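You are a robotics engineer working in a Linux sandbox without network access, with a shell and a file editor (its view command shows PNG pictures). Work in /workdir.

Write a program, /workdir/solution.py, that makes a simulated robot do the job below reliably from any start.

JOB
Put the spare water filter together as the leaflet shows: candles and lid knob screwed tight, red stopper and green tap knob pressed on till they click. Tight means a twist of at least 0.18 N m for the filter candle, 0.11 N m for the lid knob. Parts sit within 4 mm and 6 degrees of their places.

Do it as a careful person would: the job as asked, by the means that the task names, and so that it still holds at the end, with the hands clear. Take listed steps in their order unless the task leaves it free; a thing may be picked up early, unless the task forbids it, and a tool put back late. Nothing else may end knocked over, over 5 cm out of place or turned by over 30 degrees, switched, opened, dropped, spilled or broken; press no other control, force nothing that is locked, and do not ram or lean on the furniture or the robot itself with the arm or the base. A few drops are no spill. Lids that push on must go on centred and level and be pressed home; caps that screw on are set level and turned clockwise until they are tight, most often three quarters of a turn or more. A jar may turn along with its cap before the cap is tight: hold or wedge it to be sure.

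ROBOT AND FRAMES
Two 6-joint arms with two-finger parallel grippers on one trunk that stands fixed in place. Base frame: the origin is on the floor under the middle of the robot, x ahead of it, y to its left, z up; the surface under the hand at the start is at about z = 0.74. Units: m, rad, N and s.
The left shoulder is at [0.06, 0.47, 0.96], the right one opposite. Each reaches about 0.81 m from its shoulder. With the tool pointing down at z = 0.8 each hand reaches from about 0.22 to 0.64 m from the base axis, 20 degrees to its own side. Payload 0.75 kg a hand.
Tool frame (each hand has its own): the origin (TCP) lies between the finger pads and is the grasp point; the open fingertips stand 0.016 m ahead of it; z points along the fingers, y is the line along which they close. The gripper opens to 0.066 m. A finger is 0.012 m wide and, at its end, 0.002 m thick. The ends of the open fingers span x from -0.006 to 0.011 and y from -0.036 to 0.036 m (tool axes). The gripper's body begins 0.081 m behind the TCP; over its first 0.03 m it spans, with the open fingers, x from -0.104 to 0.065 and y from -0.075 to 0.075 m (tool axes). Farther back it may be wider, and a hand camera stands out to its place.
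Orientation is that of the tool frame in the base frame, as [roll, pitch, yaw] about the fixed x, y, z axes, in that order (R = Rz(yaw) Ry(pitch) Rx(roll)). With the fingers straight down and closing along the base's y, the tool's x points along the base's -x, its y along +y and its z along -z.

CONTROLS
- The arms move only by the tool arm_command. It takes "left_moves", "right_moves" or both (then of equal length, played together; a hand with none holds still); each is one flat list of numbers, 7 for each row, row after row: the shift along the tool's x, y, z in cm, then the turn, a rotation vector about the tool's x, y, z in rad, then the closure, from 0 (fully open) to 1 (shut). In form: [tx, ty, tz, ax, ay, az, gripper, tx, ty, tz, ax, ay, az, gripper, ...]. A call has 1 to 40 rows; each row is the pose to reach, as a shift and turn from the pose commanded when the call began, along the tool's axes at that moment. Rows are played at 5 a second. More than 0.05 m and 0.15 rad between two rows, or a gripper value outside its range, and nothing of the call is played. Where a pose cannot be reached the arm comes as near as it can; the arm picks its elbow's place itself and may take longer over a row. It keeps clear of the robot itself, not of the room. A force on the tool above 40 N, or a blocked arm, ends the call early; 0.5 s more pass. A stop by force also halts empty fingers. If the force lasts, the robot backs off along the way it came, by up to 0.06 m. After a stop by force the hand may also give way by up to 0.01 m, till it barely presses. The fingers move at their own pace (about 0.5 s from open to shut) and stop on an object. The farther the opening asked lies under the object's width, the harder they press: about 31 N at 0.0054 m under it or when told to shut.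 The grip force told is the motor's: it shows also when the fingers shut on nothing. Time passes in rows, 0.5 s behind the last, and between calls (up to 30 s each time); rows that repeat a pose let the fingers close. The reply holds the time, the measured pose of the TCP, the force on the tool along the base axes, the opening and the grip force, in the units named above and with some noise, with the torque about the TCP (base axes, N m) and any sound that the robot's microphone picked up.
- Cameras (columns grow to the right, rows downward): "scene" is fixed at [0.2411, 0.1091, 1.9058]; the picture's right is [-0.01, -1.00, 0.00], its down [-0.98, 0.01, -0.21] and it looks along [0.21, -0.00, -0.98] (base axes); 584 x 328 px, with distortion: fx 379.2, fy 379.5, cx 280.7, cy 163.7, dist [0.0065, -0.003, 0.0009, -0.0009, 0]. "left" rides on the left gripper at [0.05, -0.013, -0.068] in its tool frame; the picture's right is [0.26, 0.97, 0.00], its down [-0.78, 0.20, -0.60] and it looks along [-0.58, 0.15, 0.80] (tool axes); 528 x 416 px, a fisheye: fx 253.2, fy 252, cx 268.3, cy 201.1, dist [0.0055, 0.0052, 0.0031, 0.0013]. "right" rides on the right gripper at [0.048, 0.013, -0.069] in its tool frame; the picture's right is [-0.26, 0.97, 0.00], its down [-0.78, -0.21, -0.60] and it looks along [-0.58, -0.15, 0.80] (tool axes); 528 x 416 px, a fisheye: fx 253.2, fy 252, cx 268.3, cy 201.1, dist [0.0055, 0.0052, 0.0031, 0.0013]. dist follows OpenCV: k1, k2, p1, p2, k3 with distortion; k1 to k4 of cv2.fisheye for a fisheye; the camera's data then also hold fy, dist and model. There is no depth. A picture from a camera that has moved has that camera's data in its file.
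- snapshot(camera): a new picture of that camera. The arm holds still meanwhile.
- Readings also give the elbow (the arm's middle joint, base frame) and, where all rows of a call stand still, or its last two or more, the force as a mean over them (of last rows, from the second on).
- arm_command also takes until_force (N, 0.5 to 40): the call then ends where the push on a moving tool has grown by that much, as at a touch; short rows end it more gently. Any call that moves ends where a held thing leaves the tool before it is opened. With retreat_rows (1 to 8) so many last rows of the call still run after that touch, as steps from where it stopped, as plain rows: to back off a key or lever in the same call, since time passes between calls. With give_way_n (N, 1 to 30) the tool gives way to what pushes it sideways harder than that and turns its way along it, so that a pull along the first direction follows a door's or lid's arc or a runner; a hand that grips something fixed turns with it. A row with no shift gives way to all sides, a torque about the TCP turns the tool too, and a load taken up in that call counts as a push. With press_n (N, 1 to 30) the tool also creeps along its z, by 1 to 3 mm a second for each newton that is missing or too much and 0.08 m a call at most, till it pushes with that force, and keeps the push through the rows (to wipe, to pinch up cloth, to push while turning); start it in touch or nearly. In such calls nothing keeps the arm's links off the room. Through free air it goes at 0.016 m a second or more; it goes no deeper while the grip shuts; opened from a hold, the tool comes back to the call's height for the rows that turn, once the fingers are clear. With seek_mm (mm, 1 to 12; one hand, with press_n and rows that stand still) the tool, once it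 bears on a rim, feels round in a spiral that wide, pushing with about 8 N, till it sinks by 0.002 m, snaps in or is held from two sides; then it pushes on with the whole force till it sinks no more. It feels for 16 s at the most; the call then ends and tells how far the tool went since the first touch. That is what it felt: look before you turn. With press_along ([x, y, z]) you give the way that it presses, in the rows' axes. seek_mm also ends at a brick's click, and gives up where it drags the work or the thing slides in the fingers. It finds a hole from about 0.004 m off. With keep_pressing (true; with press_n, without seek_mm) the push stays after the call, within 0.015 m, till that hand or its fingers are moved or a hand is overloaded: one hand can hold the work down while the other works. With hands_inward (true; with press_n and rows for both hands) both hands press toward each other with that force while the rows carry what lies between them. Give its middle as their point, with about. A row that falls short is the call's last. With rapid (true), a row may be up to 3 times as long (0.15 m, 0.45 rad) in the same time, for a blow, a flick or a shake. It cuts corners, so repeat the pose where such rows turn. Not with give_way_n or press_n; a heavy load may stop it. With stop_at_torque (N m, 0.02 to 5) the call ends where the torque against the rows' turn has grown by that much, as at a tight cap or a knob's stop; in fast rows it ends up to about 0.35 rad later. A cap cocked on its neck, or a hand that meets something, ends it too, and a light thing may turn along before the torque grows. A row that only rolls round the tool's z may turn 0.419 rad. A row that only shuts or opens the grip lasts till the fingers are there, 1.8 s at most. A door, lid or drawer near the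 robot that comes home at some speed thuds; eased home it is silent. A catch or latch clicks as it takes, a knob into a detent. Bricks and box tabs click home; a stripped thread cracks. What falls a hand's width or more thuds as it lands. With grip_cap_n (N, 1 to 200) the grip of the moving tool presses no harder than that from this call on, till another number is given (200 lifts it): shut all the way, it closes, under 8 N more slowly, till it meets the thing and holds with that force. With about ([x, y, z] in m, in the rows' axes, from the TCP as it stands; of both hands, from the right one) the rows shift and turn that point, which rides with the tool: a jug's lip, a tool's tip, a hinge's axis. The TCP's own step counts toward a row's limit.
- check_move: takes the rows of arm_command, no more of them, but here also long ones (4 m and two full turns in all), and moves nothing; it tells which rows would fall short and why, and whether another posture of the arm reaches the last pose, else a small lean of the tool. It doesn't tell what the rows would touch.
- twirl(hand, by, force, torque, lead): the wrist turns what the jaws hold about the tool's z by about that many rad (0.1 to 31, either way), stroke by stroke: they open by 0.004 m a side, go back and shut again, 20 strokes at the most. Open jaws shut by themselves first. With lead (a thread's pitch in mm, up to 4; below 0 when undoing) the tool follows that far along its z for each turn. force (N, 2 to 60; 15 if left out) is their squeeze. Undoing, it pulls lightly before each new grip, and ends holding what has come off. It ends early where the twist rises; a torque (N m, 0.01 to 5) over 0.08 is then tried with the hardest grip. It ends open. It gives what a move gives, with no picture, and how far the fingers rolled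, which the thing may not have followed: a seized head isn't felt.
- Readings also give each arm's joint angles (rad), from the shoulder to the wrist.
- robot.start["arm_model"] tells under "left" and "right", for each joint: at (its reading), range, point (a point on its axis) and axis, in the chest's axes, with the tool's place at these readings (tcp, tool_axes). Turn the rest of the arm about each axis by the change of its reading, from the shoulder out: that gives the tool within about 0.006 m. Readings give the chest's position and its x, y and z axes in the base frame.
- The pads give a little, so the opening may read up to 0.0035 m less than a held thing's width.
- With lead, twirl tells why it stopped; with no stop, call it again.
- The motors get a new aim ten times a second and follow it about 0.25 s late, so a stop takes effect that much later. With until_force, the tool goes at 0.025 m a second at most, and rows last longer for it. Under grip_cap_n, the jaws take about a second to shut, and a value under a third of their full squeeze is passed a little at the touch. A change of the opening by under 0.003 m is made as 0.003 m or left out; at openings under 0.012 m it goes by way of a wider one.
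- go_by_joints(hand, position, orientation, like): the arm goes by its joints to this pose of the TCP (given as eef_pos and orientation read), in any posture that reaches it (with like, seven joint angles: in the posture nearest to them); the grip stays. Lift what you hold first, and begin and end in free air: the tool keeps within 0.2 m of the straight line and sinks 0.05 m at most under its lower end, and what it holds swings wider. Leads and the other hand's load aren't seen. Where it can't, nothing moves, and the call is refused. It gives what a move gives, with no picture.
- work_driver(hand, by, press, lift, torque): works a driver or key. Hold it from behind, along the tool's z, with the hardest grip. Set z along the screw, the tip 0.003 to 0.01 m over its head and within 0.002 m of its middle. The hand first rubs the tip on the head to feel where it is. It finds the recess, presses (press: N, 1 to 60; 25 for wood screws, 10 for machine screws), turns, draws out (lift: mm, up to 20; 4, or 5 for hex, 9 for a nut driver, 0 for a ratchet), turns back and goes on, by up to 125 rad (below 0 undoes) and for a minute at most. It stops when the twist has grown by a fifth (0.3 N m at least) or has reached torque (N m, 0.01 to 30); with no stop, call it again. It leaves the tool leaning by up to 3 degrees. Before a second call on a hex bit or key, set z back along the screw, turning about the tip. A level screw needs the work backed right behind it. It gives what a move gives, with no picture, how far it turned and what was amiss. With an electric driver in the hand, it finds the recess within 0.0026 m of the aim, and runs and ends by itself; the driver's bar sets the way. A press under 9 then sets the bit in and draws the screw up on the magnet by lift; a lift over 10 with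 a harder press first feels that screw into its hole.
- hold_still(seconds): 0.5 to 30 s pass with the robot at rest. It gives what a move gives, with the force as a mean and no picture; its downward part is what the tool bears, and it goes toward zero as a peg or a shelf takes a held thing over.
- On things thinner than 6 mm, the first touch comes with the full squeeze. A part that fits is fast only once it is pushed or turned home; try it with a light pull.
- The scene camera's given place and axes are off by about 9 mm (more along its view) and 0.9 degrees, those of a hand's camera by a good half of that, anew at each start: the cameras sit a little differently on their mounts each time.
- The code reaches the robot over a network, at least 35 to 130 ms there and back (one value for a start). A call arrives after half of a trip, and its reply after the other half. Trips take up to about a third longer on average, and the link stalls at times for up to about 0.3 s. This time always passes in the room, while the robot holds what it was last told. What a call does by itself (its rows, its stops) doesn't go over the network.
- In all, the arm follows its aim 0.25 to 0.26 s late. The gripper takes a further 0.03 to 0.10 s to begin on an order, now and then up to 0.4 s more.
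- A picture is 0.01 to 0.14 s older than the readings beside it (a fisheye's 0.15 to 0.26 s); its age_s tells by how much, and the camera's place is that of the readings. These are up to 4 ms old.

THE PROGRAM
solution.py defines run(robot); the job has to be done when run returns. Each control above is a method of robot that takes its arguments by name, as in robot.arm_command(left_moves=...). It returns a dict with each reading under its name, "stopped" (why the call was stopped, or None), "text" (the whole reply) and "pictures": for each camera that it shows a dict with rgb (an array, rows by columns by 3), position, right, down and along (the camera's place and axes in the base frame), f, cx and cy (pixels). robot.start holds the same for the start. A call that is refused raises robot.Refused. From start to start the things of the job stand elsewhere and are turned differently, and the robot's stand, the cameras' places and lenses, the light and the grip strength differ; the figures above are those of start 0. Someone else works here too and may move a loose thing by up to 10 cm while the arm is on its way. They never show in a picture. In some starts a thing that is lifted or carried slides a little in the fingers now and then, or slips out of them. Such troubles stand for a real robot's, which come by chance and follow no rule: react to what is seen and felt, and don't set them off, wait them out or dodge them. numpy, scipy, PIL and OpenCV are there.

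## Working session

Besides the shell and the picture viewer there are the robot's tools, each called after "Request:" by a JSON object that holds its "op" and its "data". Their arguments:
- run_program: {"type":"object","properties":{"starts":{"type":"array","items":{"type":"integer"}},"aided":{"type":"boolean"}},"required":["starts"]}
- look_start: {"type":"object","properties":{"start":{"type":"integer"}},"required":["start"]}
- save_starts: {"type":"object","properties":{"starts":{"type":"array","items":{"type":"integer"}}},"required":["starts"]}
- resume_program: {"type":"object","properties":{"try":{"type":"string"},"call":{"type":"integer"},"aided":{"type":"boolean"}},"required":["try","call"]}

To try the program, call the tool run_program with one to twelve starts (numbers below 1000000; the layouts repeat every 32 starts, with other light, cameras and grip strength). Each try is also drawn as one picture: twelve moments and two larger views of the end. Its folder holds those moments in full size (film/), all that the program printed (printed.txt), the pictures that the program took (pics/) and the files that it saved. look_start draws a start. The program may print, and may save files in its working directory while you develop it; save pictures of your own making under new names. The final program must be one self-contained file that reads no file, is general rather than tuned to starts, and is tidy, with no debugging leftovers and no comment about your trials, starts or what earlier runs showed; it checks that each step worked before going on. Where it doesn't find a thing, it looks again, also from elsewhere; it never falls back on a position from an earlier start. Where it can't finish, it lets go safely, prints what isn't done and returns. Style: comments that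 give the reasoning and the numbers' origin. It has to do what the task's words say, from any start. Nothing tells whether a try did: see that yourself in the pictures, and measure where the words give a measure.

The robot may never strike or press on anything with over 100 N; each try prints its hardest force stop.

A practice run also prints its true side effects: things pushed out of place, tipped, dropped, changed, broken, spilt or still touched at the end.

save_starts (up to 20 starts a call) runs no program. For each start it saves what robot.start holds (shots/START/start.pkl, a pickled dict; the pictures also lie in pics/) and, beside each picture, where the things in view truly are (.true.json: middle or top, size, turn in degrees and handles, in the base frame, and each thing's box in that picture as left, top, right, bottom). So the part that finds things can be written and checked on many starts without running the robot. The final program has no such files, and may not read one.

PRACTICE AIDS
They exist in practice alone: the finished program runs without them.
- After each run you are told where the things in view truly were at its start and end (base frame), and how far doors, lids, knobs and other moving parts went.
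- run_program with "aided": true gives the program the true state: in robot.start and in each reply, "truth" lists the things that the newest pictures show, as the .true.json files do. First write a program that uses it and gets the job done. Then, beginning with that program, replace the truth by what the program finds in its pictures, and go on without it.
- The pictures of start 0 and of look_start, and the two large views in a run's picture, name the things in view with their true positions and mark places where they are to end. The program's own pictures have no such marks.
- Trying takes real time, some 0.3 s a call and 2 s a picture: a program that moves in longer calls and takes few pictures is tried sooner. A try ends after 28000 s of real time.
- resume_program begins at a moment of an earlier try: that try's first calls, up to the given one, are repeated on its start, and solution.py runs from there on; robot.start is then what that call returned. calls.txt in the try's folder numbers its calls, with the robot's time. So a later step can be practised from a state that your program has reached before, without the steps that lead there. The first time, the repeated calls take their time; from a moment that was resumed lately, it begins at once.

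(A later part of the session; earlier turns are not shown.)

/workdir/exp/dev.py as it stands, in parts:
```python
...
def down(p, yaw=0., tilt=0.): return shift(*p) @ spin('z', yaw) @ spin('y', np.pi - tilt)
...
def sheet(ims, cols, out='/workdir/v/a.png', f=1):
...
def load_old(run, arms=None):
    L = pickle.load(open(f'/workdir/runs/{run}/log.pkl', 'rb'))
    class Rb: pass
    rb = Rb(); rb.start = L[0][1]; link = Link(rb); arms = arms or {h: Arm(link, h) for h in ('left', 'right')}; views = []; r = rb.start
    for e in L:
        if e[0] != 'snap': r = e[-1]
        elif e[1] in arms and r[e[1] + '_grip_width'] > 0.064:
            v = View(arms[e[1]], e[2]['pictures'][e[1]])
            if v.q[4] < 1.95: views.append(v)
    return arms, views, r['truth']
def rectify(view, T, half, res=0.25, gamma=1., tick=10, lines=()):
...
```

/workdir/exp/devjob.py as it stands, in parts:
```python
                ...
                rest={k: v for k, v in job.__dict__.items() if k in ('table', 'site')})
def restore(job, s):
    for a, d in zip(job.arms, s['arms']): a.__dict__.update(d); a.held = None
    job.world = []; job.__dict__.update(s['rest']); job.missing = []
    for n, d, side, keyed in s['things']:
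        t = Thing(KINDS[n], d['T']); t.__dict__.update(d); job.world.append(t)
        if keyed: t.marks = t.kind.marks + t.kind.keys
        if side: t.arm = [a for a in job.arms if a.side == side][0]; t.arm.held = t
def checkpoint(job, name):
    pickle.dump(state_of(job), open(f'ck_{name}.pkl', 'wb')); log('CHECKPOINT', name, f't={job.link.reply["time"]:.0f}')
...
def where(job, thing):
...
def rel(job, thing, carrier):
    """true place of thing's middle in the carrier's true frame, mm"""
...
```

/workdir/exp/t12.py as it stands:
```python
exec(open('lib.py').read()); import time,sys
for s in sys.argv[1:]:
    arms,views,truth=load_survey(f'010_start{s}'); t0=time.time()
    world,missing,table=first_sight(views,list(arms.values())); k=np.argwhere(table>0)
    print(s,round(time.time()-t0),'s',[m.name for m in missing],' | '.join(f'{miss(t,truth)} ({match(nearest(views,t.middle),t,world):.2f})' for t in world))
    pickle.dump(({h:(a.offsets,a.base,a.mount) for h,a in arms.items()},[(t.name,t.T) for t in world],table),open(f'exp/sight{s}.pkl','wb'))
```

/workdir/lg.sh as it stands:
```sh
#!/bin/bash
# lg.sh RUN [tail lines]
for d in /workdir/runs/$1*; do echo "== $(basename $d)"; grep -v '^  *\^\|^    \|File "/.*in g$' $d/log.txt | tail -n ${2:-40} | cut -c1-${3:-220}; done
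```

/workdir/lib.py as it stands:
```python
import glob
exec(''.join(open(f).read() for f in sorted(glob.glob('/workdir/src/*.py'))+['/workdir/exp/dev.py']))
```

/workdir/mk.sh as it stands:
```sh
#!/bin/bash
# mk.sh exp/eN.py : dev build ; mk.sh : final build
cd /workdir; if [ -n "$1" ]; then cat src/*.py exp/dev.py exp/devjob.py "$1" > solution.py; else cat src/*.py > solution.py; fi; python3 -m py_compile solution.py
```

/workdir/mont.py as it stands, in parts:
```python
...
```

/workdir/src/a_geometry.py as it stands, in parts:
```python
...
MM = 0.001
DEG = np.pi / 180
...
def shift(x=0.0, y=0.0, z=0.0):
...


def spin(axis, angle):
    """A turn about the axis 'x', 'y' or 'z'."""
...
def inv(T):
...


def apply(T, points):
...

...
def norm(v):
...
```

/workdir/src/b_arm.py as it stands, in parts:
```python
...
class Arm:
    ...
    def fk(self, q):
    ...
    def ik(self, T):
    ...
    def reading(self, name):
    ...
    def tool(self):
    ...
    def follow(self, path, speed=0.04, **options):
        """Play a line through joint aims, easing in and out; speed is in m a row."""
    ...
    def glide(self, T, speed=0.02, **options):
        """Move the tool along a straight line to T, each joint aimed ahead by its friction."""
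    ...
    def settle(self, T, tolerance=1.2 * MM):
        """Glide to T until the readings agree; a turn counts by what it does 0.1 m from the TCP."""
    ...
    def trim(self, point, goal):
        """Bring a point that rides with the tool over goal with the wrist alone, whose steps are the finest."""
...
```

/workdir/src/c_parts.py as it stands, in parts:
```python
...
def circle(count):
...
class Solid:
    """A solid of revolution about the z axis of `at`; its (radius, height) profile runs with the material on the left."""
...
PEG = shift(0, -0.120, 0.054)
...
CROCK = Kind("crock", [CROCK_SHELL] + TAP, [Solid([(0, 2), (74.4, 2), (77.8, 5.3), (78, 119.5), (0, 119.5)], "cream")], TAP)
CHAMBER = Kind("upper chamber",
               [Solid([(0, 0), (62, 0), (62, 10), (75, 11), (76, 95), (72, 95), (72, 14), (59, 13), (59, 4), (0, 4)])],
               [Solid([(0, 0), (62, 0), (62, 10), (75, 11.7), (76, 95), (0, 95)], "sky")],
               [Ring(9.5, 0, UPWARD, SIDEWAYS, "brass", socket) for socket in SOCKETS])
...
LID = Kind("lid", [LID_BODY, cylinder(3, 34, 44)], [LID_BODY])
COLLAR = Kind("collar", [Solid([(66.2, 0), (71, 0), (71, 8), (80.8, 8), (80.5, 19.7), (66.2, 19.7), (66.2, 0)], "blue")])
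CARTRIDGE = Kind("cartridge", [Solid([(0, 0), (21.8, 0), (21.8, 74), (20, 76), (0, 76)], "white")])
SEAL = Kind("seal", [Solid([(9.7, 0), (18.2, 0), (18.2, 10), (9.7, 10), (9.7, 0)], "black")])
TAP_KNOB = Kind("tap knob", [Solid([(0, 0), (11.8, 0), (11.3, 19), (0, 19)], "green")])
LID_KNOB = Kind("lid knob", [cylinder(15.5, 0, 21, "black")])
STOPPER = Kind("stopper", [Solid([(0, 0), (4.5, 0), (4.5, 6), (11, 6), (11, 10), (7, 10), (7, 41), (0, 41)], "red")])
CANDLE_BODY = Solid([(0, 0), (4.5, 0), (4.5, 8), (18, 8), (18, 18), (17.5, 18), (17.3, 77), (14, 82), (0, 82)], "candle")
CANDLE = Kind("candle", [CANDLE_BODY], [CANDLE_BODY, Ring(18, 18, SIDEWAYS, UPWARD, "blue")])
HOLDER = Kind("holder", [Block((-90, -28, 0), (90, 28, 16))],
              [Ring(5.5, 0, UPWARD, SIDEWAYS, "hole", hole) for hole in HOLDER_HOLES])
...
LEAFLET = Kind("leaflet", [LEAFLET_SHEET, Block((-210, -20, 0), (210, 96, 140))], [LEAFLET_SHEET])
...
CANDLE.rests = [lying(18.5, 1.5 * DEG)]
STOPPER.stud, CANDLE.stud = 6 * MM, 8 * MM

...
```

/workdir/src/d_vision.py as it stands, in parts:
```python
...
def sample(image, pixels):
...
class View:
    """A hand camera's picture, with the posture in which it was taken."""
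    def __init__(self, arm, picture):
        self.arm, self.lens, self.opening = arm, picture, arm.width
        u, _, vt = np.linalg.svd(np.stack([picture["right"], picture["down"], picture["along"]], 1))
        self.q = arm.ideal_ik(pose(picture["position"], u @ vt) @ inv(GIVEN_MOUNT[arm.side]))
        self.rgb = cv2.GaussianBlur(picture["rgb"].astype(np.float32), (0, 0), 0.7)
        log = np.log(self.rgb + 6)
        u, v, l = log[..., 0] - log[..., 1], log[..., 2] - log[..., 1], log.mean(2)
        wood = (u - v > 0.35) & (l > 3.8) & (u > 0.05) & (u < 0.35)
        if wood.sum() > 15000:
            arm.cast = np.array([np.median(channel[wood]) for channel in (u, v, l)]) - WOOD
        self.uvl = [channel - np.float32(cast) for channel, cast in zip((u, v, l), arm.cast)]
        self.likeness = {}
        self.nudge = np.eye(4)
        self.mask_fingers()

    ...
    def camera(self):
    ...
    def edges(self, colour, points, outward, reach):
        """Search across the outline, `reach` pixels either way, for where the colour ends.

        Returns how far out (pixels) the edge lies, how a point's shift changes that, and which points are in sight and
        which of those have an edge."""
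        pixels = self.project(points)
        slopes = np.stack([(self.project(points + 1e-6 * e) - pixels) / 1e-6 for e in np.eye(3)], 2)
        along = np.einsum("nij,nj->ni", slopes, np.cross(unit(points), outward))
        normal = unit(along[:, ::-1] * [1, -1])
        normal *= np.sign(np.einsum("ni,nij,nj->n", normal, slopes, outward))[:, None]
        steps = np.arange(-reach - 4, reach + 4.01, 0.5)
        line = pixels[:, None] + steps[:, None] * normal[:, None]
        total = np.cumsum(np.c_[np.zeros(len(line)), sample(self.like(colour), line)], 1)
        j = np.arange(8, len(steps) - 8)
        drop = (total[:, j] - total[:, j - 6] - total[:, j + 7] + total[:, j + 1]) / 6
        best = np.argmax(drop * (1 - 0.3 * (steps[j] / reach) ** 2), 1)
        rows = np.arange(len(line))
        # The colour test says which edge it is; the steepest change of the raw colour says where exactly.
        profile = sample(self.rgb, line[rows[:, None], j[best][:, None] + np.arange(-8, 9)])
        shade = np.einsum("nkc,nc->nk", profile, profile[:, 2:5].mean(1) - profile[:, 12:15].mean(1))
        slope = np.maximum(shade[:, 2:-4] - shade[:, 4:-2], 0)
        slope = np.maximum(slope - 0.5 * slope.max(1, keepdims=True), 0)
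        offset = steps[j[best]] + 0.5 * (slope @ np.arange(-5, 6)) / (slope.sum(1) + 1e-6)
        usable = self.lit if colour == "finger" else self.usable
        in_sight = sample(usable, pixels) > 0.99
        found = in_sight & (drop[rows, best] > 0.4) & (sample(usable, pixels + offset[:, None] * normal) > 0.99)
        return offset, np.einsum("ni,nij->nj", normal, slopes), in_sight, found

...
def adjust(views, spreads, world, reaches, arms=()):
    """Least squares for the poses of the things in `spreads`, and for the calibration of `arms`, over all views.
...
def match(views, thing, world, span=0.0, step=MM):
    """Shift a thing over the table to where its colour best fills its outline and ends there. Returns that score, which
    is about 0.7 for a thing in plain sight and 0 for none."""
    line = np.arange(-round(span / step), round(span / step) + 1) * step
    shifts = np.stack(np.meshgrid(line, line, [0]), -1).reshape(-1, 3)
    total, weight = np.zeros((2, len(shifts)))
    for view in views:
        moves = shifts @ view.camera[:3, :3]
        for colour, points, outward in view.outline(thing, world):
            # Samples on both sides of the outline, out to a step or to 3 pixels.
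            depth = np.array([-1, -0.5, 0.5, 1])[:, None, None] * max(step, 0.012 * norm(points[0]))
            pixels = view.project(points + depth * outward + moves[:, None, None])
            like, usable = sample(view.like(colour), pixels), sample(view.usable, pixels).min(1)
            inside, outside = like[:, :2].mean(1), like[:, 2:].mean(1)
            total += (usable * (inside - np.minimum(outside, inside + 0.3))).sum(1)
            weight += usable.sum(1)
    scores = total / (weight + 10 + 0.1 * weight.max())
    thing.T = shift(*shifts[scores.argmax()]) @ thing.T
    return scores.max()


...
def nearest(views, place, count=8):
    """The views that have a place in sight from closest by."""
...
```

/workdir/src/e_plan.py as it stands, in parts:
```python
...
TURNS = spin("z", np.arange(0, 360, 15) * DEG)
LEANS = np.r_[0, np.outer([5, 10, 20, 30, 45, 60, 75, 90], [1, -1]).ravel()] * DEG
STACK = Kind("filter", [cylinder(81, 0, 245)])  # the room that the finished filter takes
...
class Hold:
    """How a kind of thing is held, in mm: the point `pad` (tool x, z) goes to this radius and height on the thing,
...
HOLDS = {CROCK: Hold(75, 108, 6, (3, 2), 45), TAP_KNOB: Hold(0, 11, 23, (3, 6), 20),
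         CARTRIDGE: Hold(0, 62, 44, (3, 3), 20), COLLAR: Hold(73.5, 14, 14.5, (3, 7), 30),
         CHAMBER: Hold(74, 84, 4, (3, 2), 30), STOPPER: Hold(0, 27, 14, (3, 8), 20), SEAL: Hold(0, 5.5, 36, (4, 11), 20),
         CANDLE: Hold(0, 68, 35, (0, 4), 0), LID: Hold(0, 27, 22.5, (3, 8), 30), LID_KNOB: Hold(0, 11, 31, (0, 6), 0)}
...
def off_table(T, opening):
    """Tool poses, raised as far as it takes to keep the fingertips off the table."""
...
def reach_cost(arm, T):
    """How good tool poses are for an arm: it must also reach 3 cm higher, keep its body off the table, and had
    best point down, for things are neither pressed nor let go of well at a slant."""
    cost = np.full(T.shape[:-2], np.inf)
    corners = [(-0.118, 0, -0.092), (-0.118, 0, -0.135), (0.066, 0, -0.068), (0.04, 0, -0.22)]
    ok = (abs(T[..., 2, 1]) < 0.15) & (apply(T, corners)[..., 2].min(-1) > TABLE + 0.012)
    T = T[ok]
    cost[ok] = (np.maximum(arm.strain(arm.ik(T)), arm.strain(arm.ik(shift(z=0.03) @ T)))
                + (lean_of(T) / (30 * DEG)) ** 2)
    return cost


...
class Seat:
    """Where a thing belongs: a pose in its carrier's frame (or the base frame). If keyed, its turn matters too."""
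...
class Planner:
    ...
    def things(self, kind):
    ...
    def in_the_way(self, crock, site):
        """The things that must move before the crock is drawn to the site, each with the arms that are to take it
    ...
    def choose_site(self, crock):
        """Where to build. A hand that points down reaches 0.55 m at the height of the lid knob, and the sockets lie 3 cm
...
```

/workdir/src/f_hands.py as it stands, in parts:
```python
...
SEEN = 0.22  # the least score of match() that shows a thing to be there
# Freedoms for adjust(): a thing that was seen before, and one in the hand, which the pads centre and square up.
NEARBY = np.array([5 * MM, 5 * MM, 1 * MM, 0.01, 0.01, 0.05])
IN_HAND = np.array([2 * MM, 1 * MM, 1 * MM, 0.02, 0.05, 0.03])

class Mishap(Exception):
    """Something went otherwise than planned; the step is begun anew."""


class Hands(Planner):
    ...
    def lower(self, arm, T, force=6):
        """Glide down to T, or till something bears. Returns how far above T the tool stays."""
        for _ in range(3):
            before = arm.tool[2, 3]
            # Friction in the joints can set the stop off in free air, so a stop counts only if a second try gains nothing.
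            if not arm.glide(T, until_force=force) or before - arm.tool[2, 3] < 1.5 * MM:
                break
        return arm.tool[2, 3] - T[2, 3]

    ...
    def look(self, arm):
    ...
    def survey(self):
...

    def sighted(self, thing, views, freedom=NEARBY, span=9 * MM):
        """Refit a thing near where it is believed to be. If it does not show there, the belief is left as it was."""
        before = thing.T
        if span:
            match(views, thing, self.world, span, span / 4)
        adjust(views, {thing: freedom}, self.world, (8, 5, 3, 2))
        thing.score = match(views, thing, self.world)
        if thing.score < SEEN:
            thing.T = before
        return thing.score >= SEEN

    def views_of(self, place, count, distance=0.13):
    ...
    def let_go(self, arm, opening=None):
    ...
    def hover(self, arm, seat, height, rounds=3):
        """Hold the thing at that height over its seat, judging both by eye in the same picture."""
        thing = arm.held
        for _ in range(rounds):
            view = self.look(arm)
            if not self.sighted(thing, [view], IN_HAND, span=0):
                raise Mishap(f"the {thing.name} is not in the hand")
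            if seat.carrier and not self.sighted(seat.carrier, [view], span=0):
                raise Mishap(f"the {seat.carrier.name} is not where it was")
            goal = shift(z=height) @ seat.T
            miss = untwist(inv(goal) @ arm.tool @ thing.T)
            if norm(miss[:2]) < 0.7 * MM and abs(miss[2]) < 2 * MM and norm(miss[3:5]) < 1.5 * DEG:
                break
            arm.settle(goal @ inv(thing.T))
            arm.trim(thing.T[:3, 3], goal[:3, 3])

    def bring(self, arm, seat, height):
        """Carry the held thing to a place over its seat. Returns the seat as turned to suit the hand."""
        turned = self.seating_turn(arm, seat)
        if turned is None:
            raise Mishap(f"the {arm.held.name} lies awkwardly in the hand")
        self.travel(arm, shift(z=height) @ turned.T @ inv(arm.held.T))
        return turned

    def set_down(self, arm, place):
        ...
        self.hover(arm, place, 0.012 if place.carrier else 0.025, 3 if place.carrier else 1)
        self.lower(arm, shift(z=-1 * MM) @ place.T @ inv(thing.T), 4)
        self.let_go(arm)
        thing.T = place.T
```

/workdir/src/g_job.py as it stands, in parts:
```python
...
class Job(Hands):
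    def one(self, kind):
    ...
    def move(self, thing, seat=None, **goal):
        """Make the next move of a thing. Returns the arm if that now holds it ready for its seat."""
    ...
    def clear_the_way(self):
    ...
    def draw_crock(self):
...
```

View /workdir/v/a.png

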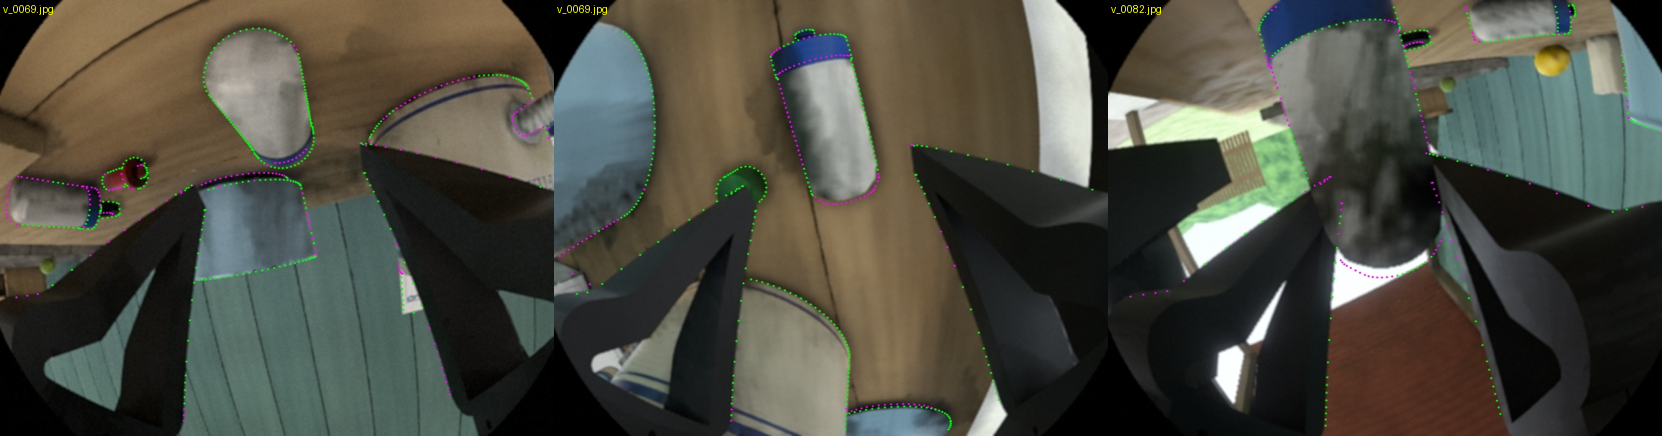

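```bash
cd /workdir && python3 - <<'E'
s=open('src/d_vision.py').read()
s=s.replace("""        self.uvl = [channel""","""        self.log = log
        self.uvl = [channel""")
s=s.replace("""        best = np.argmax(drop * (1 - 0.3 * (steps[j] / reach) ** 2), 1)
""","""        if reach < 6:
            # Stains, shade and odd backgrounds defeat the colour test, so close by any sharp change counts for half.
            log = sample(self.log, line)
            drop = np.maximum(drop, 0) + 0.5 * np.minimum(norm(log[:, j - 3] - log[:, j + 3]) / 0.5, 1)
        best = np.argmax(drop * (1 - 0.3 * (steps[j] / reach) ** 2), 1)
""")
s=s.replace("""    thing.T = shift(*shifts[scores.argmax()]) @ thing.T
    return scores.max()""","""    thing.T, thing.in_sight = shift(*shifts[scores.argmax()]) @ thing.T, weight[scores.argmax()]
    return scores.max()""")
s=s.replace("""    is about 0.7 for a thing in plain sight and 0 for none.\"\"\"""","""    is about 0.7 for a thing in plain sight and 0 for none, and notes on the thing how many outline points are in sight.\"\"\"""")
open('src/d_vision.py','w').write(s)
s=open('src/e_plan.py').read()
s=s.replace("[5, 10, 20, 30, 45, 60, 75, 90]","[5, 10, 20, 30, 40, 50, 60, 75, 90]")
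s=s.replace("""    \"\"\"How good tool poses are for an arm: it must also reach 3 cm higher, keep its body off the table, and had
    best point down, for things are neither pressed nor let go of well at a slant.\"\"\"""","""    \"\"\"How good tool poses are for an arm. It must also reach 3 cm higher, close level, keep its body off the table and
    not lean so far that the camera looks over the work; and it had best point straight down.\"\"\"""")
s=s.replace("ok = (abs(T[..., 2, 1]) < 0.15) & (apply","ok = (abs(T[..., 2, 1]) < 0.15) & (T[..., 2, 0] > -0.75) & (apply")
s=s.replace("STOPPER: Hold(0, 27, 14, (3, 8), 20)","STOPPER: Hold(0, 32, 14, (3, 8), 20)")
open('src/e_plan.py','w').write(s)
s=open('src/f_hands.py').read()
s=s.replace('''        for _ in range(3):
            before = arm.tool[2, 3]
            # Friction in the joints can set the stop off in free air, so a stop counts only if a second try gains nothing.
            if not arm.glide(T, until_force=force) or before - arm.tool[2, 3] < 1.5 * MM:
                break
''','''        free = arm.reading("wrist_force")[2]
        for _ in range(6):
            before = arm.tool[2, 3]
            stopped = arm.glide(T, until_force=force)
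            # Friction in the joints can set the stop off in free air, so it counts only once the tool gains no more.
            bears = (stopped or arm.reading("wrist_force")[2] - free > force + 2) and before - arm.tool[2, 3] < 0.7 * MM
            if bears or arm.tool[2, 3] - T[2, 3] < 0.7 * MM:
                break
''')
s=s.replace('''        before = thing.T
        if span:
            match(views, thing, self.world, span, span / 4)
        adjust(views, {thing: freedom}, self.world, (8, 5, 3, 2))
        thing.score = match(views, thing, self.world)
        if thing.score < SEEN:
            thing.T = before
        return thing.score >= SEEN
''','''        before, best = thing.T, (-1, thing.T)
        for reach in (0, span)[:1 + (span > 0)]:
            thing.T = before
            match(views, thing, self.world, reach, span / 4 + MM)
            adjust(views, {thing: freedom}, self.world, (8, 5, 3, 2))
            score = match(views, thing, self.world)
            if score > best[0] + 0.1:
                best = (score, thing.T)
        thing.score = best[0]
        thing.T = best[1] if thing.score > SEEN else before
        return thing.score > SEEN
''')
s=s.replace("NEARBY = np.array([5 * MM, 5 * MM, 1 * MM, 0.01, 0.01, 0.05])","NEARBY = np.array([2 * MM, 2 * MM, 1.5 * MM, 0.01, 0.01, 0.05])")
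s=s.replace("span=9 * MM","span=10 * MM")
s=s.replace("if seat.carrier and not self.sighted(seat.carrier, [view], span=0):","if seat.carrier and not self.sighted(seat.carrier, [view], span=0) and seat.carrier.in_sight > 25:")
s=s.replace('''        self.lower(arm, shift(z=-1 * MM) @ place.T @ inv(thing.T), 4)
        self.let_go(arm)
''','''        if place.carrier:
            self.feel_in(arm, place, thing.kind.stud)
        else:
            self.lower(arm, shift(z=-1 * MM) @ place.T @ inv(thing.T), 4)
        self.let_go(arm)
''')
s=s.replace('''    def bring(self''','''    def feel_in(self, arm, seat, depth):
        """Lower the held thing into a seat that takes it `depth` deep. Where it lands on the rim, it is lifted and tried
        a little to the side; dragging it over the rim would turn it in the fingers."""
        thing = arm.held
        for offset in PECKS:
            goal = shift(*offset) @ seat.T
            T = goal @ inv(thing.T)
            arm.settle(shift(z=depth + 3 * MM) @ T)
            arm.trim(thing.T[:3, 3], goal[:3, 3])
            if self.lower(arm, shift(z=-1 * MM) @ T, 4) < depth / 2 + 1 * MM:
                return
            arm.glide(shift(z=4 * MM) @ arm.tool)
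        raise Mishap(f"the {thing.name} does not go in")

    def bring(self''')
s=s.replace('''

class Mishap''','''# Where a hole is felt for, from where it is seen. The holes leave about 1 mm of play all round.
PECKS = np.vstack([np.zeros(3), 1.6 * MM * circle(6), 3 * MM * circle(10)])


class Mishap''')
open('src/f_hands.py','w').write(s)
E
cat > exp/e8.py <<'E'
def run(robot):
    job = Job(robot)
    try:
        job.survey(); log(' | '.join(where(job, t) for t in job.world), [k.name for k in job.missing]); checkpoint(job, 'survey')
        job.clear_the_way(); log('site', job.site); checkpoint(job, 'cleared')
        job.draw_crock(); checkpoint(job, 'drawn')
        knob, crock = job.one(TAP_KNOB), job.one(CROCK); seat = Seat(crock, PEG)
        arm = job.move(knob, seat) or job.move(knob, seat)
        seat = job.bring(arm, seat, 0.03); job.hover(arm, seat, 0.014); log(rel(job, knob, crock)); checkpoint(job, 'tap_hover')
        job.lower(arm, seat.T @ inv(knob.T)); log(rel(job, knob, crock))
        for k in range(6):
            arm.follow(arm.ik(shift(z=-0.0015) @ arm.fk(arm.aim))[None]); log(k, rel(job, knob, crock), (arm.tool @ knob.T)[2, 3] - seat.T[2, 3], arm.reading('wrist_force'))
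            if job.link.sounds: break
        job.let_go(arm); arm.glide(shift(z=0.04) @ arm.tool); job.look(arm); log(rel(job, knob, crock))
    except Exception: log(traceback.format_exc())
E
cat >> exp/devjob.py <<'E'
_lower = Job.lower
def lower(self, arm, *a, **k):
    r = _lower(self, arm, *a, **k)
    if arm.held and 'truth' in self.link.reply: log('      held', where(self, arm.held), '|', rel(self, arm.held, min([t for t in self.world if t.kind in (HOLDER, CROCK)], key=lambda t: norm(t.middle - arm.tool[:3, 3]))))
    return r
Job.lower = lower
E
./mk.sh exp/e8.py; (python3 exp/t12.py 3 7 > v/o1.txt &  python3 exp/t12.py 13 17 > v/o2.txt; wait); cat v/o1.txt v/o2.txt | sed 's/tilt [0-9/]*//g'
```

```text
3 18 s [] collar -1.0 2.1 0.0 (0.81) | lid -0.8 1.6 -0.3 (0.72) | upper chamber 2.1 1.8 0.5 yaw 91.1 (0.79) | leaflet 1.5 0.8 -1.4 yaw 0.9 (0.65) | crock 0.9 1.6 0.0 yaw -0.2 (0.61) | cartridge -1.3 2.4 0.2 (0.81) | tap knob 1.6 1.5 -0.8 (0.74) | stopper 2.5 1.9 0.3  (0.60) | candle 1.7 0.7 0.3  (0.58) | candle 1.2 1.7 0.4  (0.55) | lid knob -1.4 3.8 -0.7 (0.69) | seal 4.4 0.9 0.2 (0.38) | seal 2.7 2.8 0.0 (0.32) | holder 2.7 0.5 0.1 yaw 0.4 (0.62)
7 18 s [] collar 1.9 0.8 -0.0 (0.82) | lid 1.5 0.7 -0.3 (0.75) | upper chamber 2.8 0.1 0.5 yaw 36.7 (0.74) | leaflet: no truth (0.68) | crock 2.3 0.3 -0.1 yaw 0.4 (0.64) | cartridge 1.5 0.7 0.3 (0.84) | tap knob 2.4 -0.3 -0.9 (0.79) | stopper 4.5 0.2 -6.2  (0.63) | candle 3.0 -0.5 0.1  (0.59) | candle 3.3 -1.9 0.1  (0.54) | lid knob 1.7 1.3 -0.7 (0.56) | seal 2.6 -0.5 0.0 (0.47) | seal 2.9 -0.2 0.2 (0.45) | holder 2.2 -0.6 -0.4 yaw 0.1 (0.68)
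13 18 s [] collar 1.1 -4.6 0.1 (0.82) | lid 0.9 -2.9 -0.3 (0.75) | upper chamber -1.8 -5.8 0.7 yaw -6.0 (0.80) | crock -1.1 -4.3 0.0 yaw -0.5 (0.62) | leaflet: no truth (0.63) | cartridge 1.9 -3.1 0.1 (0.83) | stopper -2.5 -4.1 -0.1  (0.71) | tap knob -3.4 -4.2 -0.8 (0.67) | candle -2.3 -4.1 0.1  (0.66) | candle -3.4 -5.2 0.5  (0.62) | lid knob 2.3 -3.7 -0.6 (0.60) | seal -1.9 -5.6 -0.0 (0.45) | seal -2.2 -6.6 0.1 (0.31) | holder -2.8 -4.3 -0.3 yaw -0.4 (0.73)
17 18 s [] collar 9.6 -5.8 -0.0 (0.82) | lid 9.0 -3.6 -0.2 (0.72) | upper chamber 4.8 -6.2 0.5 yaw 4.0 (0.77) | crock 7.0 -6.4 -0.2 yaw -0.5 (0.65) | leaflet: no truth (0.64) | stopper 1.4 -6.7 0.4  (0.68) | tap knob 4.5 -7.6 -0.9 (0.66) | cartridge 9.7 -2.3 0.2 (0.66) | candle 3.1 -6.1 0.5  (0.57) | candle 2.2 -7.2 0.3  (0.55) | lid knob: no truth (0.61) | seal 4.8 -8.0 0.1 (0.44) | seal 2.1 -5.6 0.1 (0.38) | holder 3.1 -5.3 0.0 yaw -0.5 (0.85)
```

Request:
{"op": "run_program", "data": {"starts": [3,13], "aided": true}}

```text
start 3: the program ran to its end; ended at 244 s after 161 calls; force stops 0; side effects: wf knob is still touched; picture: runs/012_start3/film.png
truly, at the start (base frame, m): filter crock middle [0.433, -0.043, 0.8], turned 86.0 degrees; mineral cartridge middle [0.353, 0.294, 0.778], turned 121.0 degrees; filter collar middle [0.498, 0.186, 0.75], turned -95.0 degrees; upper chamber middle [0.49, -0.25, 0.787], turned -90.0 degrees; filter lid middle [0.305, 0.137, 0.762], turned -92.0 degrees; candle seal middle [0.422, -0.502, 0.745], turned -89.0 degrees; candle seal middle [0.619, -0.276, 0.745], turned -97.0 degrees; tap knob middle [0.37, -0.178, 0.75], turned -56.0 degrees; blanking stopper middle [0.566, -0.343, 0.749], turned 1.0 degrees; lid knob middle [0.559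, 0.394, 0.751], turned -118.0 degrees; filter candle middle [0.315, -0.209, 0.757], turned 11.0 degrees; filter candle middle [0.472, -0.397, 0.757], turned 135.0 degrees; candle holder middle [0.32, -0.385, 0.748], turned -90.0 degrees
truly, at the end (base frame, m): filter crock middle [0.433, -0.043, 0.8], turned 86.0 degrees; mineral cartridge middle [0.353, 0.294, 0.778], turned 121.0 degrees; filter collar middle [0.498, 0.186, 0.75], turned -95.0 degrees; upper chamber middle [0.49, -0.25, 0.787], turned -90.0 degrees; filter lid middle [0.305, 0.137, 0.762], turned -92.0 degrees; candle seal middle [0.422, -0.502, 0.745], turned -89.0 degrees; candle seal middle [0.619, -0.276, 0.745], turned -97.0 degrees; tap knob middle [0.37, -0.178, 0.75], turned -56.0 degrees; blanking stopper middle [0.566, -0.343, 0.749], turned 1.0 degrees; lid knob middle [0.258, 0.019, 0.775], turned 37.0 degrees; filter candle middle [0.318, -0.324, 0.788], turned 147.0 degrees; filter candle middle [0.472, -0.397, 0.757], turned 135.0 degrees; candle holder middle [0.319, -0.385, 0.748], turned -90.0 degrees

start 13: the program ran to its end; ended at 104 s after 64 calls; force stops 0; side effects: none; picture: runs/012_start13/film.png
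truly, at the start (base frame, m): filter crock middle [0.518, -0.043, 0.8], turned -96.0 degrees; mineral cartridge middle [0.471, 0.314, 0.778], turned -141.0 degrees; filter collar middle [0.544, 0.17, 0.75], turned 85.0 degrees; upper chamber middle [0.629, -0.271, 0.787], turned 6.0 degrees; filter lid middle [0.347, 0.154, 0.762], turned -88.0 degrees; candle seal middle [0.536, -0.402, 0.745], turned 77.0 degrees; candle seal middle [0.76, -0.344, 0.745], turned -103.0 degrees; tap knob middle [0.298, -0.533, 0.75], turned -171.0 degrees; blanking stopper middle [0.472, -0.304, 0.749], turned -146.0 degrees; lid knob middle [0.542, 0.387, 0.751], turned -19.0 degrees; filter candle middle [0.437, -0.186, 0.757], turned 93.0 degrees; filter candle middle [0.452, -0.366, 0.757], turned 106.0 degrees; candle holder middle [0.37, -0.385, 0.748], turned -90.0 degrees
truly, at the end (base frame, m): filter crock middle [0.518, -0.043, 0.8], turned -96.0 degrees; mineral cartridge middle [0.471, 0.314, 0.778], turned -141.0 degrees; filter collar middle [0.544, 0.17, 0.75], turned 85.0 degrees; upper chamber middle [0.629, -0.271, 0.787], turned 6.0 degrees; filter lid middle [0.347, 0.154, 0.762], turned -88.0 degrees; candle seal middle [0.536, -0.402, 0.745], turned 77.0 degrees; candle seal middle [0.76, -0.344, 0.745], turned -103.0 degrees; tap knob middle [0.298, -0.533, 0.75], turned -171.0 degrees; blanking stopper middle [0.472, -0.304, 0.749], turned -146.0 degrees; lid knob middle [0.542, 0.387, 0.751], turned -19.0 degrees; filter candle middle [0.437, -0.186, 0.757], turned 93.0 degrees; filter candle middle [0.452, -0.366, 0.757], turned 106.0 degrees; candle holder middle [0.37, -0.385, 0.748], turned -90.0 degrees
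```

```bash
cd /workdir && ./lg.sh 012 70
```

```text
== 012_start13
[64] collar 0.9 -4.6 0.2 | lid 0.8 -3.0 -0.3 | upper chamber -1.6 -5.9 0.6 yaw -5.0 | crock -1.2 -4.2 0.1 yaw -0.5 | leaflet: no truth | cartridge 1.8 -3.2 0.1 | stopper -2.4 -4.2 -0.2 tilt 97/97 | candle -2.2 -4.1 0.1 t
[64] CHECKPOINT survey t=104
[64] Traceback (most recent call last):
  File "solution.py", line 1709, in run
  File "solution.py", line 1552, in clear_the_way
  File "solution.py", line 1537, in move
  File "solution.py", line 1685, in g
  File "solution.py", line 1138, in next_move
<run_path>.Trouble: no way was found to take the seal where it has to go

== 012_start3
[64] collar -1.1 2.0 0.1 | lid -0.7 1.6 -0.3 | upper chamber 2.0 1.7 0.6 yaw 91.0 | leaflet: no truth | crock 0.9 1.7 -0.1 yaw -0.1 | cartridge -1.2 2.4 0.3 | tap knob 1.6 1.5 -0.9 | candle 1.7 0.7 0.3 tilt 92/91 | stopp
[64] CHECKPOINT survey t=105
[64]  next_move candle right lean 2 -> None [ 0.251 -0.123  0.758] (0s)
[70]   saw candle 1.6 -0.6 -1.0 tilt 91/92 score 0.43 moved 2.8/0.3
[76]  lower 0.4 F [0.5, -0.2, 1.8] (1s)
[78]  take candle width 31.3 tool miss [-0.2 -3.8 -2.5] (18s)
[85]   saw held candle 0.4 4.2 -1.3 tilt 93/92 score 0.44 moved 2.6/3.3
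[90]  lower -0.3 F [-1.1, -0.5, 2.4] (2s)
[90]       held candle 1.1 4.3 -1.9 tilt 92/91 | candle in crock: [-125.5  120.6   18. ] foot [0.734, 0.782] tilt 91 yaw -136.0/86.0
[91]  set_down  (21s)
[91]  next_move candle right lean 42 -> holder [ 0.322 -0.322  0.748] (0s)
[97]   saw candle -0.9 4.2 -0.5 tilt 91/92 score 0.52 moved 3.6/1.3
[99]  lower -0.5 F [-1.9, -0.9, 1.5] (1s)
[101]  take candle width 31.3 tool miss [-3.1 -2.3 -0.8] (9s)
[107]   saw held candle 3.9 1.6 -3.8 tilt 2/1 score 0.64 moved 1.6/2.1
[107]   saw holder 3.1 1.3 0.3 yaw 0.6 score 0.67 moved 1.0/0.2
[117]   saw held candle 4.4 1.3 -4.5 tilt 1/1 score 0.57 moved 0.3/0.5
[117]   saw holder 2.7 1.6 0.5 yaw 0.4 score 0.68 moved 0.6/0.3
[121]   saw held candle 4.2 1.9 -3.4 tilt 1/1 score 0.58 moved 0.1/0.2
[121]   saw holder 2.9 1.0 0.3 yaw 0.4 score 0.69 moved 0.6/0.1
[129]    >> arm_command {'until_force': 4} stopped in row 1 (right hand): the force on the tool changed by as much as was asked; the commanded pose now lies on the row's line, as far along as the tool got
[130]  lower 0.2 F [-0.1, -0.4, 0.0] (2s)
[130]       held candle 3.8 1.7 -3.7 tilt 0/1 | candle in holder: [-61.  -1.  52.] foot [0.751, 0.834] tilt 1 yaw 147.0/-90.0
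[131]  set_down  (31s)
[131]  next_move lid knob left lean 0 -> None [0.26 0.02 0.74] (0s)
[142]   saw lid knob -1.5 3.7 -0.8 score 0.46 moved 0.2/0.1
[149]  lower 0.1 F [0.4, 0.2, 1.6] (3s)
[154]  take lid knob width 30.6 tool miss [-1.5 -1.1 -0.7] (23s)
[161]   saw held lid knob 1.4 1.7 -0.9 score 0.14 moved 0.0/0.0
[161] Traceback (most recent call last):
  File "solution.py", line 1709, in run
  File "solution.py", line 1552, in clear_the_way
  File "solution.py", line 1541, in move
  File "solution.py", line 1685, in g
  File "solution.py", line 1518, in set_down
  File "solution.py", line 1483, in hover
<run_path>.Mishap: the lid knob is not in the hand
```

```bash
cd /workdir/runs/012_start3 && python3 ../../mont.py v_0070.jpg v_0085.jpg v_0097.jpg v_0121.jpg v_0142.jpg v_0161.jpg -o ../../v/a.png -c 3 -s 0.72
```

```text
(no output)
```

View /workdir/v/a.png

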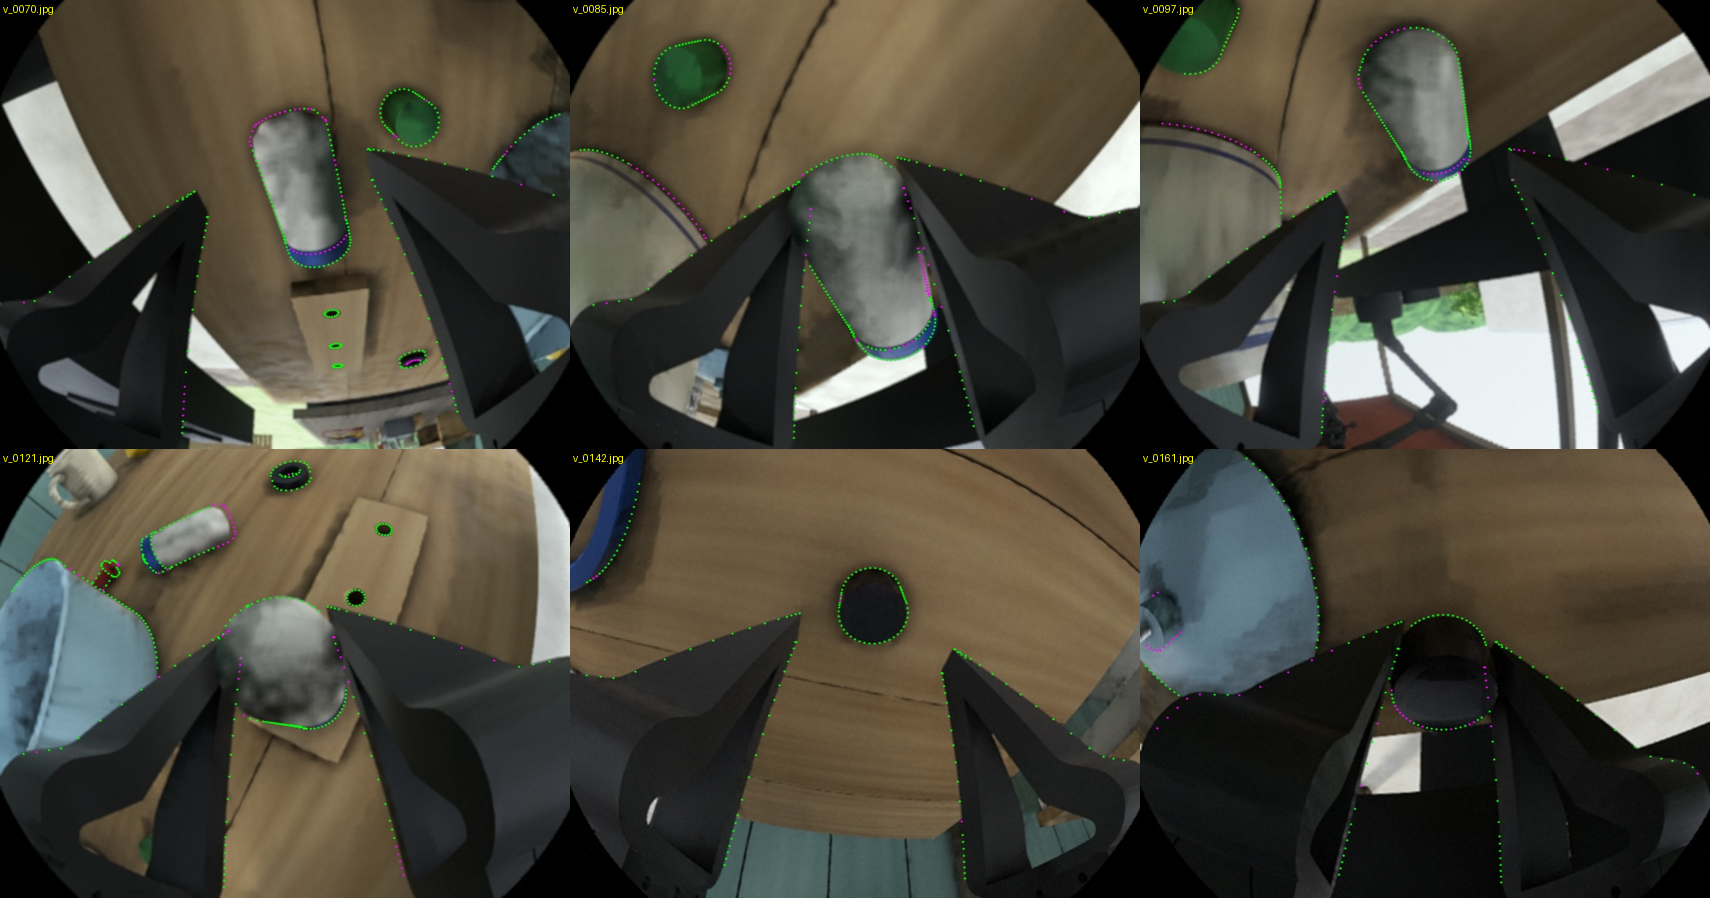

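```bash
cd /workdir && cat >> lib.py <<'E'
import os
def load_view(run, n):
    """(view, job-like world, truth) of a dev picture"""
    side, lens, width, s, truth = pickle.load(open(f'/workdir/runs/{run}/view_{n:04d}.pkl', 'rb'))
    class Rb: pass
    rb = Rb(); rb.start = dict(pickle.load(open('/workdir/shots/0/start.pkl', 'rb'))); rb.start[side + '_grip_width'] = width
    job = Job(rb); restore(job, s); arm = [a for a in job.arms if a.side == side][0]
    return View(arm, lens), job, truth
_d = open('/workdir/exp/devjob.py').read()
KINDS = {k.name: k for k in (CROCK, CHAMBER, LID, COLLAR, CARTRIDGE, SEAL, TAP_KNOB, LID_KNOB, STOPPER, CANDLE, HOLDER, LEAFLET)}
exec(_d[_d.index('def restore'):_d.index('def checkpoint')])
E
cat > exp/t17.py <<'E'
exec(open('lib.py').read()); import glob
ims=[]
for run in ('012_start3','012_start13'):
    ns=[int(f[-8:-4]) for f in sorted(glob.glob(f'runs/{run}/view_*.pkl'))][:18]
    s=pickle.load(open(f'runs/{run}/ck_survey.pkl','rb'))
    v,job,truth=load_view(run,ns[0]); restore(job,s); views=[]
    for n in ns+([70] if run[-2:]=='t3' else []):
        side,lens,width,_,_=pickle.load(open(f'runs/{run}/view_{n:04d}.pkl','rb')); views.append(View([a for a in job.arms if a.side==side][0],lens))
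    for c in job.things(CANDLE):
        for v in nearest(views,c.middle,3):
            e=apply(inv(c.T),v.camera[:3,3]); az=np.arctan2(e[1],e[0])
            T=c.T@spin('z',az+np.pi/2)@spin('x',np.pi/2)@shift(y=0.04)
            prof=[(r/MM,z/MM-40) for r,z in CANDLE_BODY.profile]
            ims.append(rectify(v,T,(28,52),0.25,0.7,10,[prof])); cv2.putText(ims[-1],str((e/MM).round()),(2,12),0,0.4,(255,255,255))
sheet(ims,6)
E
python3 exp/t17.py
```

```text
(no output)
```

View /workdir/v/a.png

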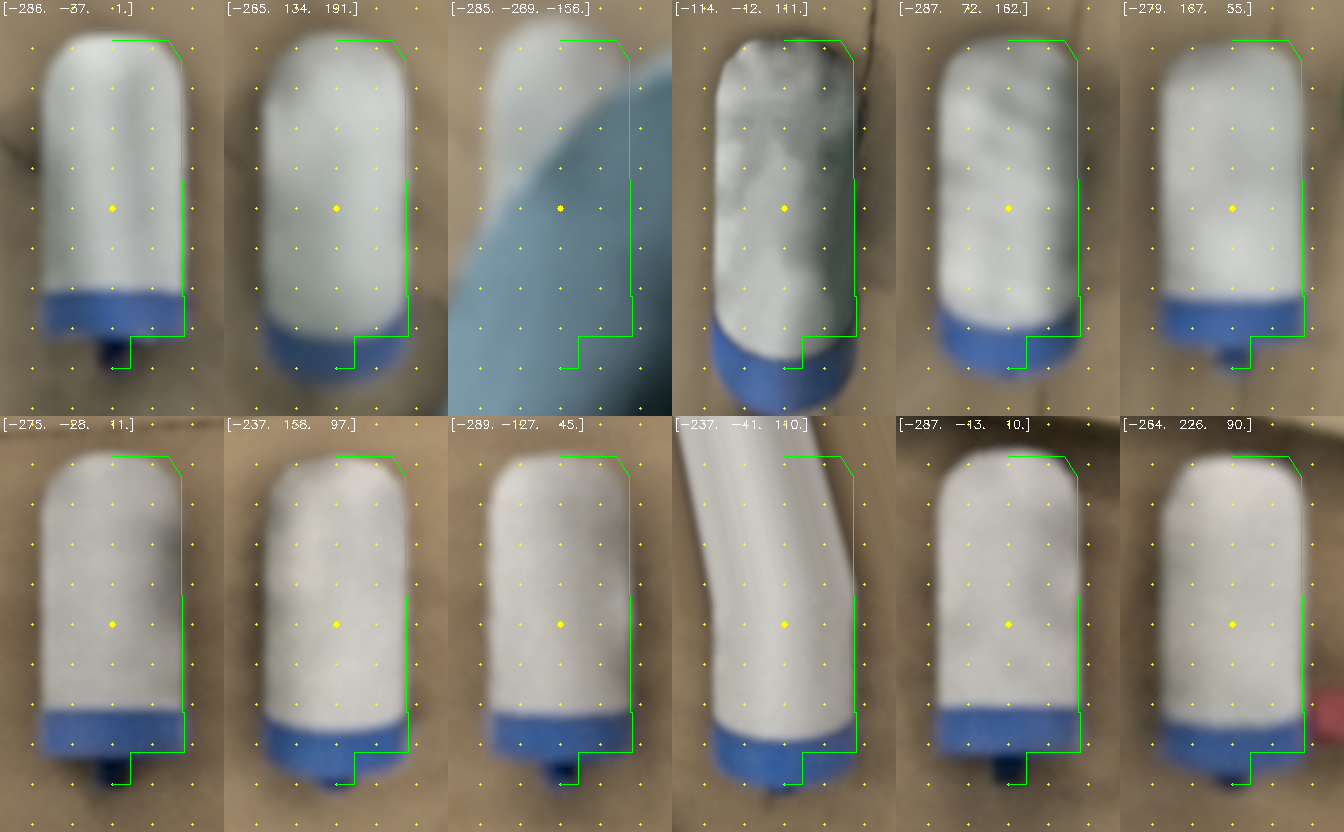

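```bash
cd /workdir && python3 - <<'E'
s=open('src/c_parts.py').read()
s=s.replace("""CANDLE_BODY = Solid([(0, 0), (4.5, 0), (4.5, 8), (18, 8), (18, 18), (17.5, 18), (17.3, 77), (14, 82), (0, 82)], "candle")""",
"""CANDLE_BODY = Solid([(0, 0), (4, 0), (4, 8), (18, 8), (18, 18), (17.3, 18), (17.3, 72), (16.4, 76), (14.3, 79.2), (11, 81.4),
                     (7, 82), (0, 82)], "candle")""")
s=s.replace("CANDLE.stud = 6 * MM, 8 * MM","CANDLE.stud = 6 * MM, 8.5 * MM")
open('src/c_parts.py','w').write(s)
E
cat >> lib.py <<'E'
def load_ck(path):
    class Rb: pass
    rb = Rb(); rb.start = dict(pickle.load(open('/workdir/shots/0/start.pkl', 'rb'))); job = Job(rb); restore(job, pickle.load(open('/workdir/runs/' + path, 'rb')))
    return job
E
head -1 runs/012_start13/log.txt; python3 - <<'E'
exec(open('lib.py').read())
job=load_ck('012_start13/ck_survey.pkl'); crock=job.one(CROCK); site=job.choose_site(crock); print(site)
for t,_,_ in job.in_the_way(crock,site): print(t.name,t.middle)
print((LEANS/DEG).round())
for t in job.things(SEAL):
    h=HOLDS[SEAL]; print(t.T[:3,3],reach_cost(job.arms[1],off_table(t.T@h.grasps,h.opening)).min(1).round(1))
E
```

```text
[64] collar 0.9 -4.6 0.2 | lid 0.8 -3.0 -0.3 | upper chamber -1.6 -5.9 0.6 yaw -5.0 | crock -1.2 -4.2 0.1 yaw -0.5 | leaflet: no truth | cartridge 1.8 -3.2 0.1 | stopper -2.4 -4.2 -0.2 tilt 97/97 | candle -2.2 -4.1 0.1 tilt 91/91 | tap knob -3.4 -4.6 -0.8 | candle -3.2 -5.3 0.4 tilt 91/91 | lid knob 2.2 -3.9 -0.6 | seal -2.0 -5.8 -0.0 | seal -1.7 -7.1 0.1 | holder -2.9 -4.4 -0.2 yaw -0.4 []
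[ 0.348 -0.08   0.74 ]
seal [ 0.7583 -0.3511  0.7451]
candle [ 0.4348 -0.1901  0.7571]
lid knob [0.5442 0.3831 0.7504]
[  0.   5.  -5.  10. -10.  20. -20.  30. -30.  40. -40.  50. -50.  60. -60.  75. -75.  90. -90.]
[ 0.534  -0.4078  0.74  ] [0.  0.  0.  0.1 0.1 0.4 0.4 1.  1.  1.8 inf inf inf inf inf inf inf inf inf]
[ 0.7582 -0.3511  0.7401] [inf inf inf inf inf inf inf inf inf inf inf inf inf inf inf inf inf inf inf]
```

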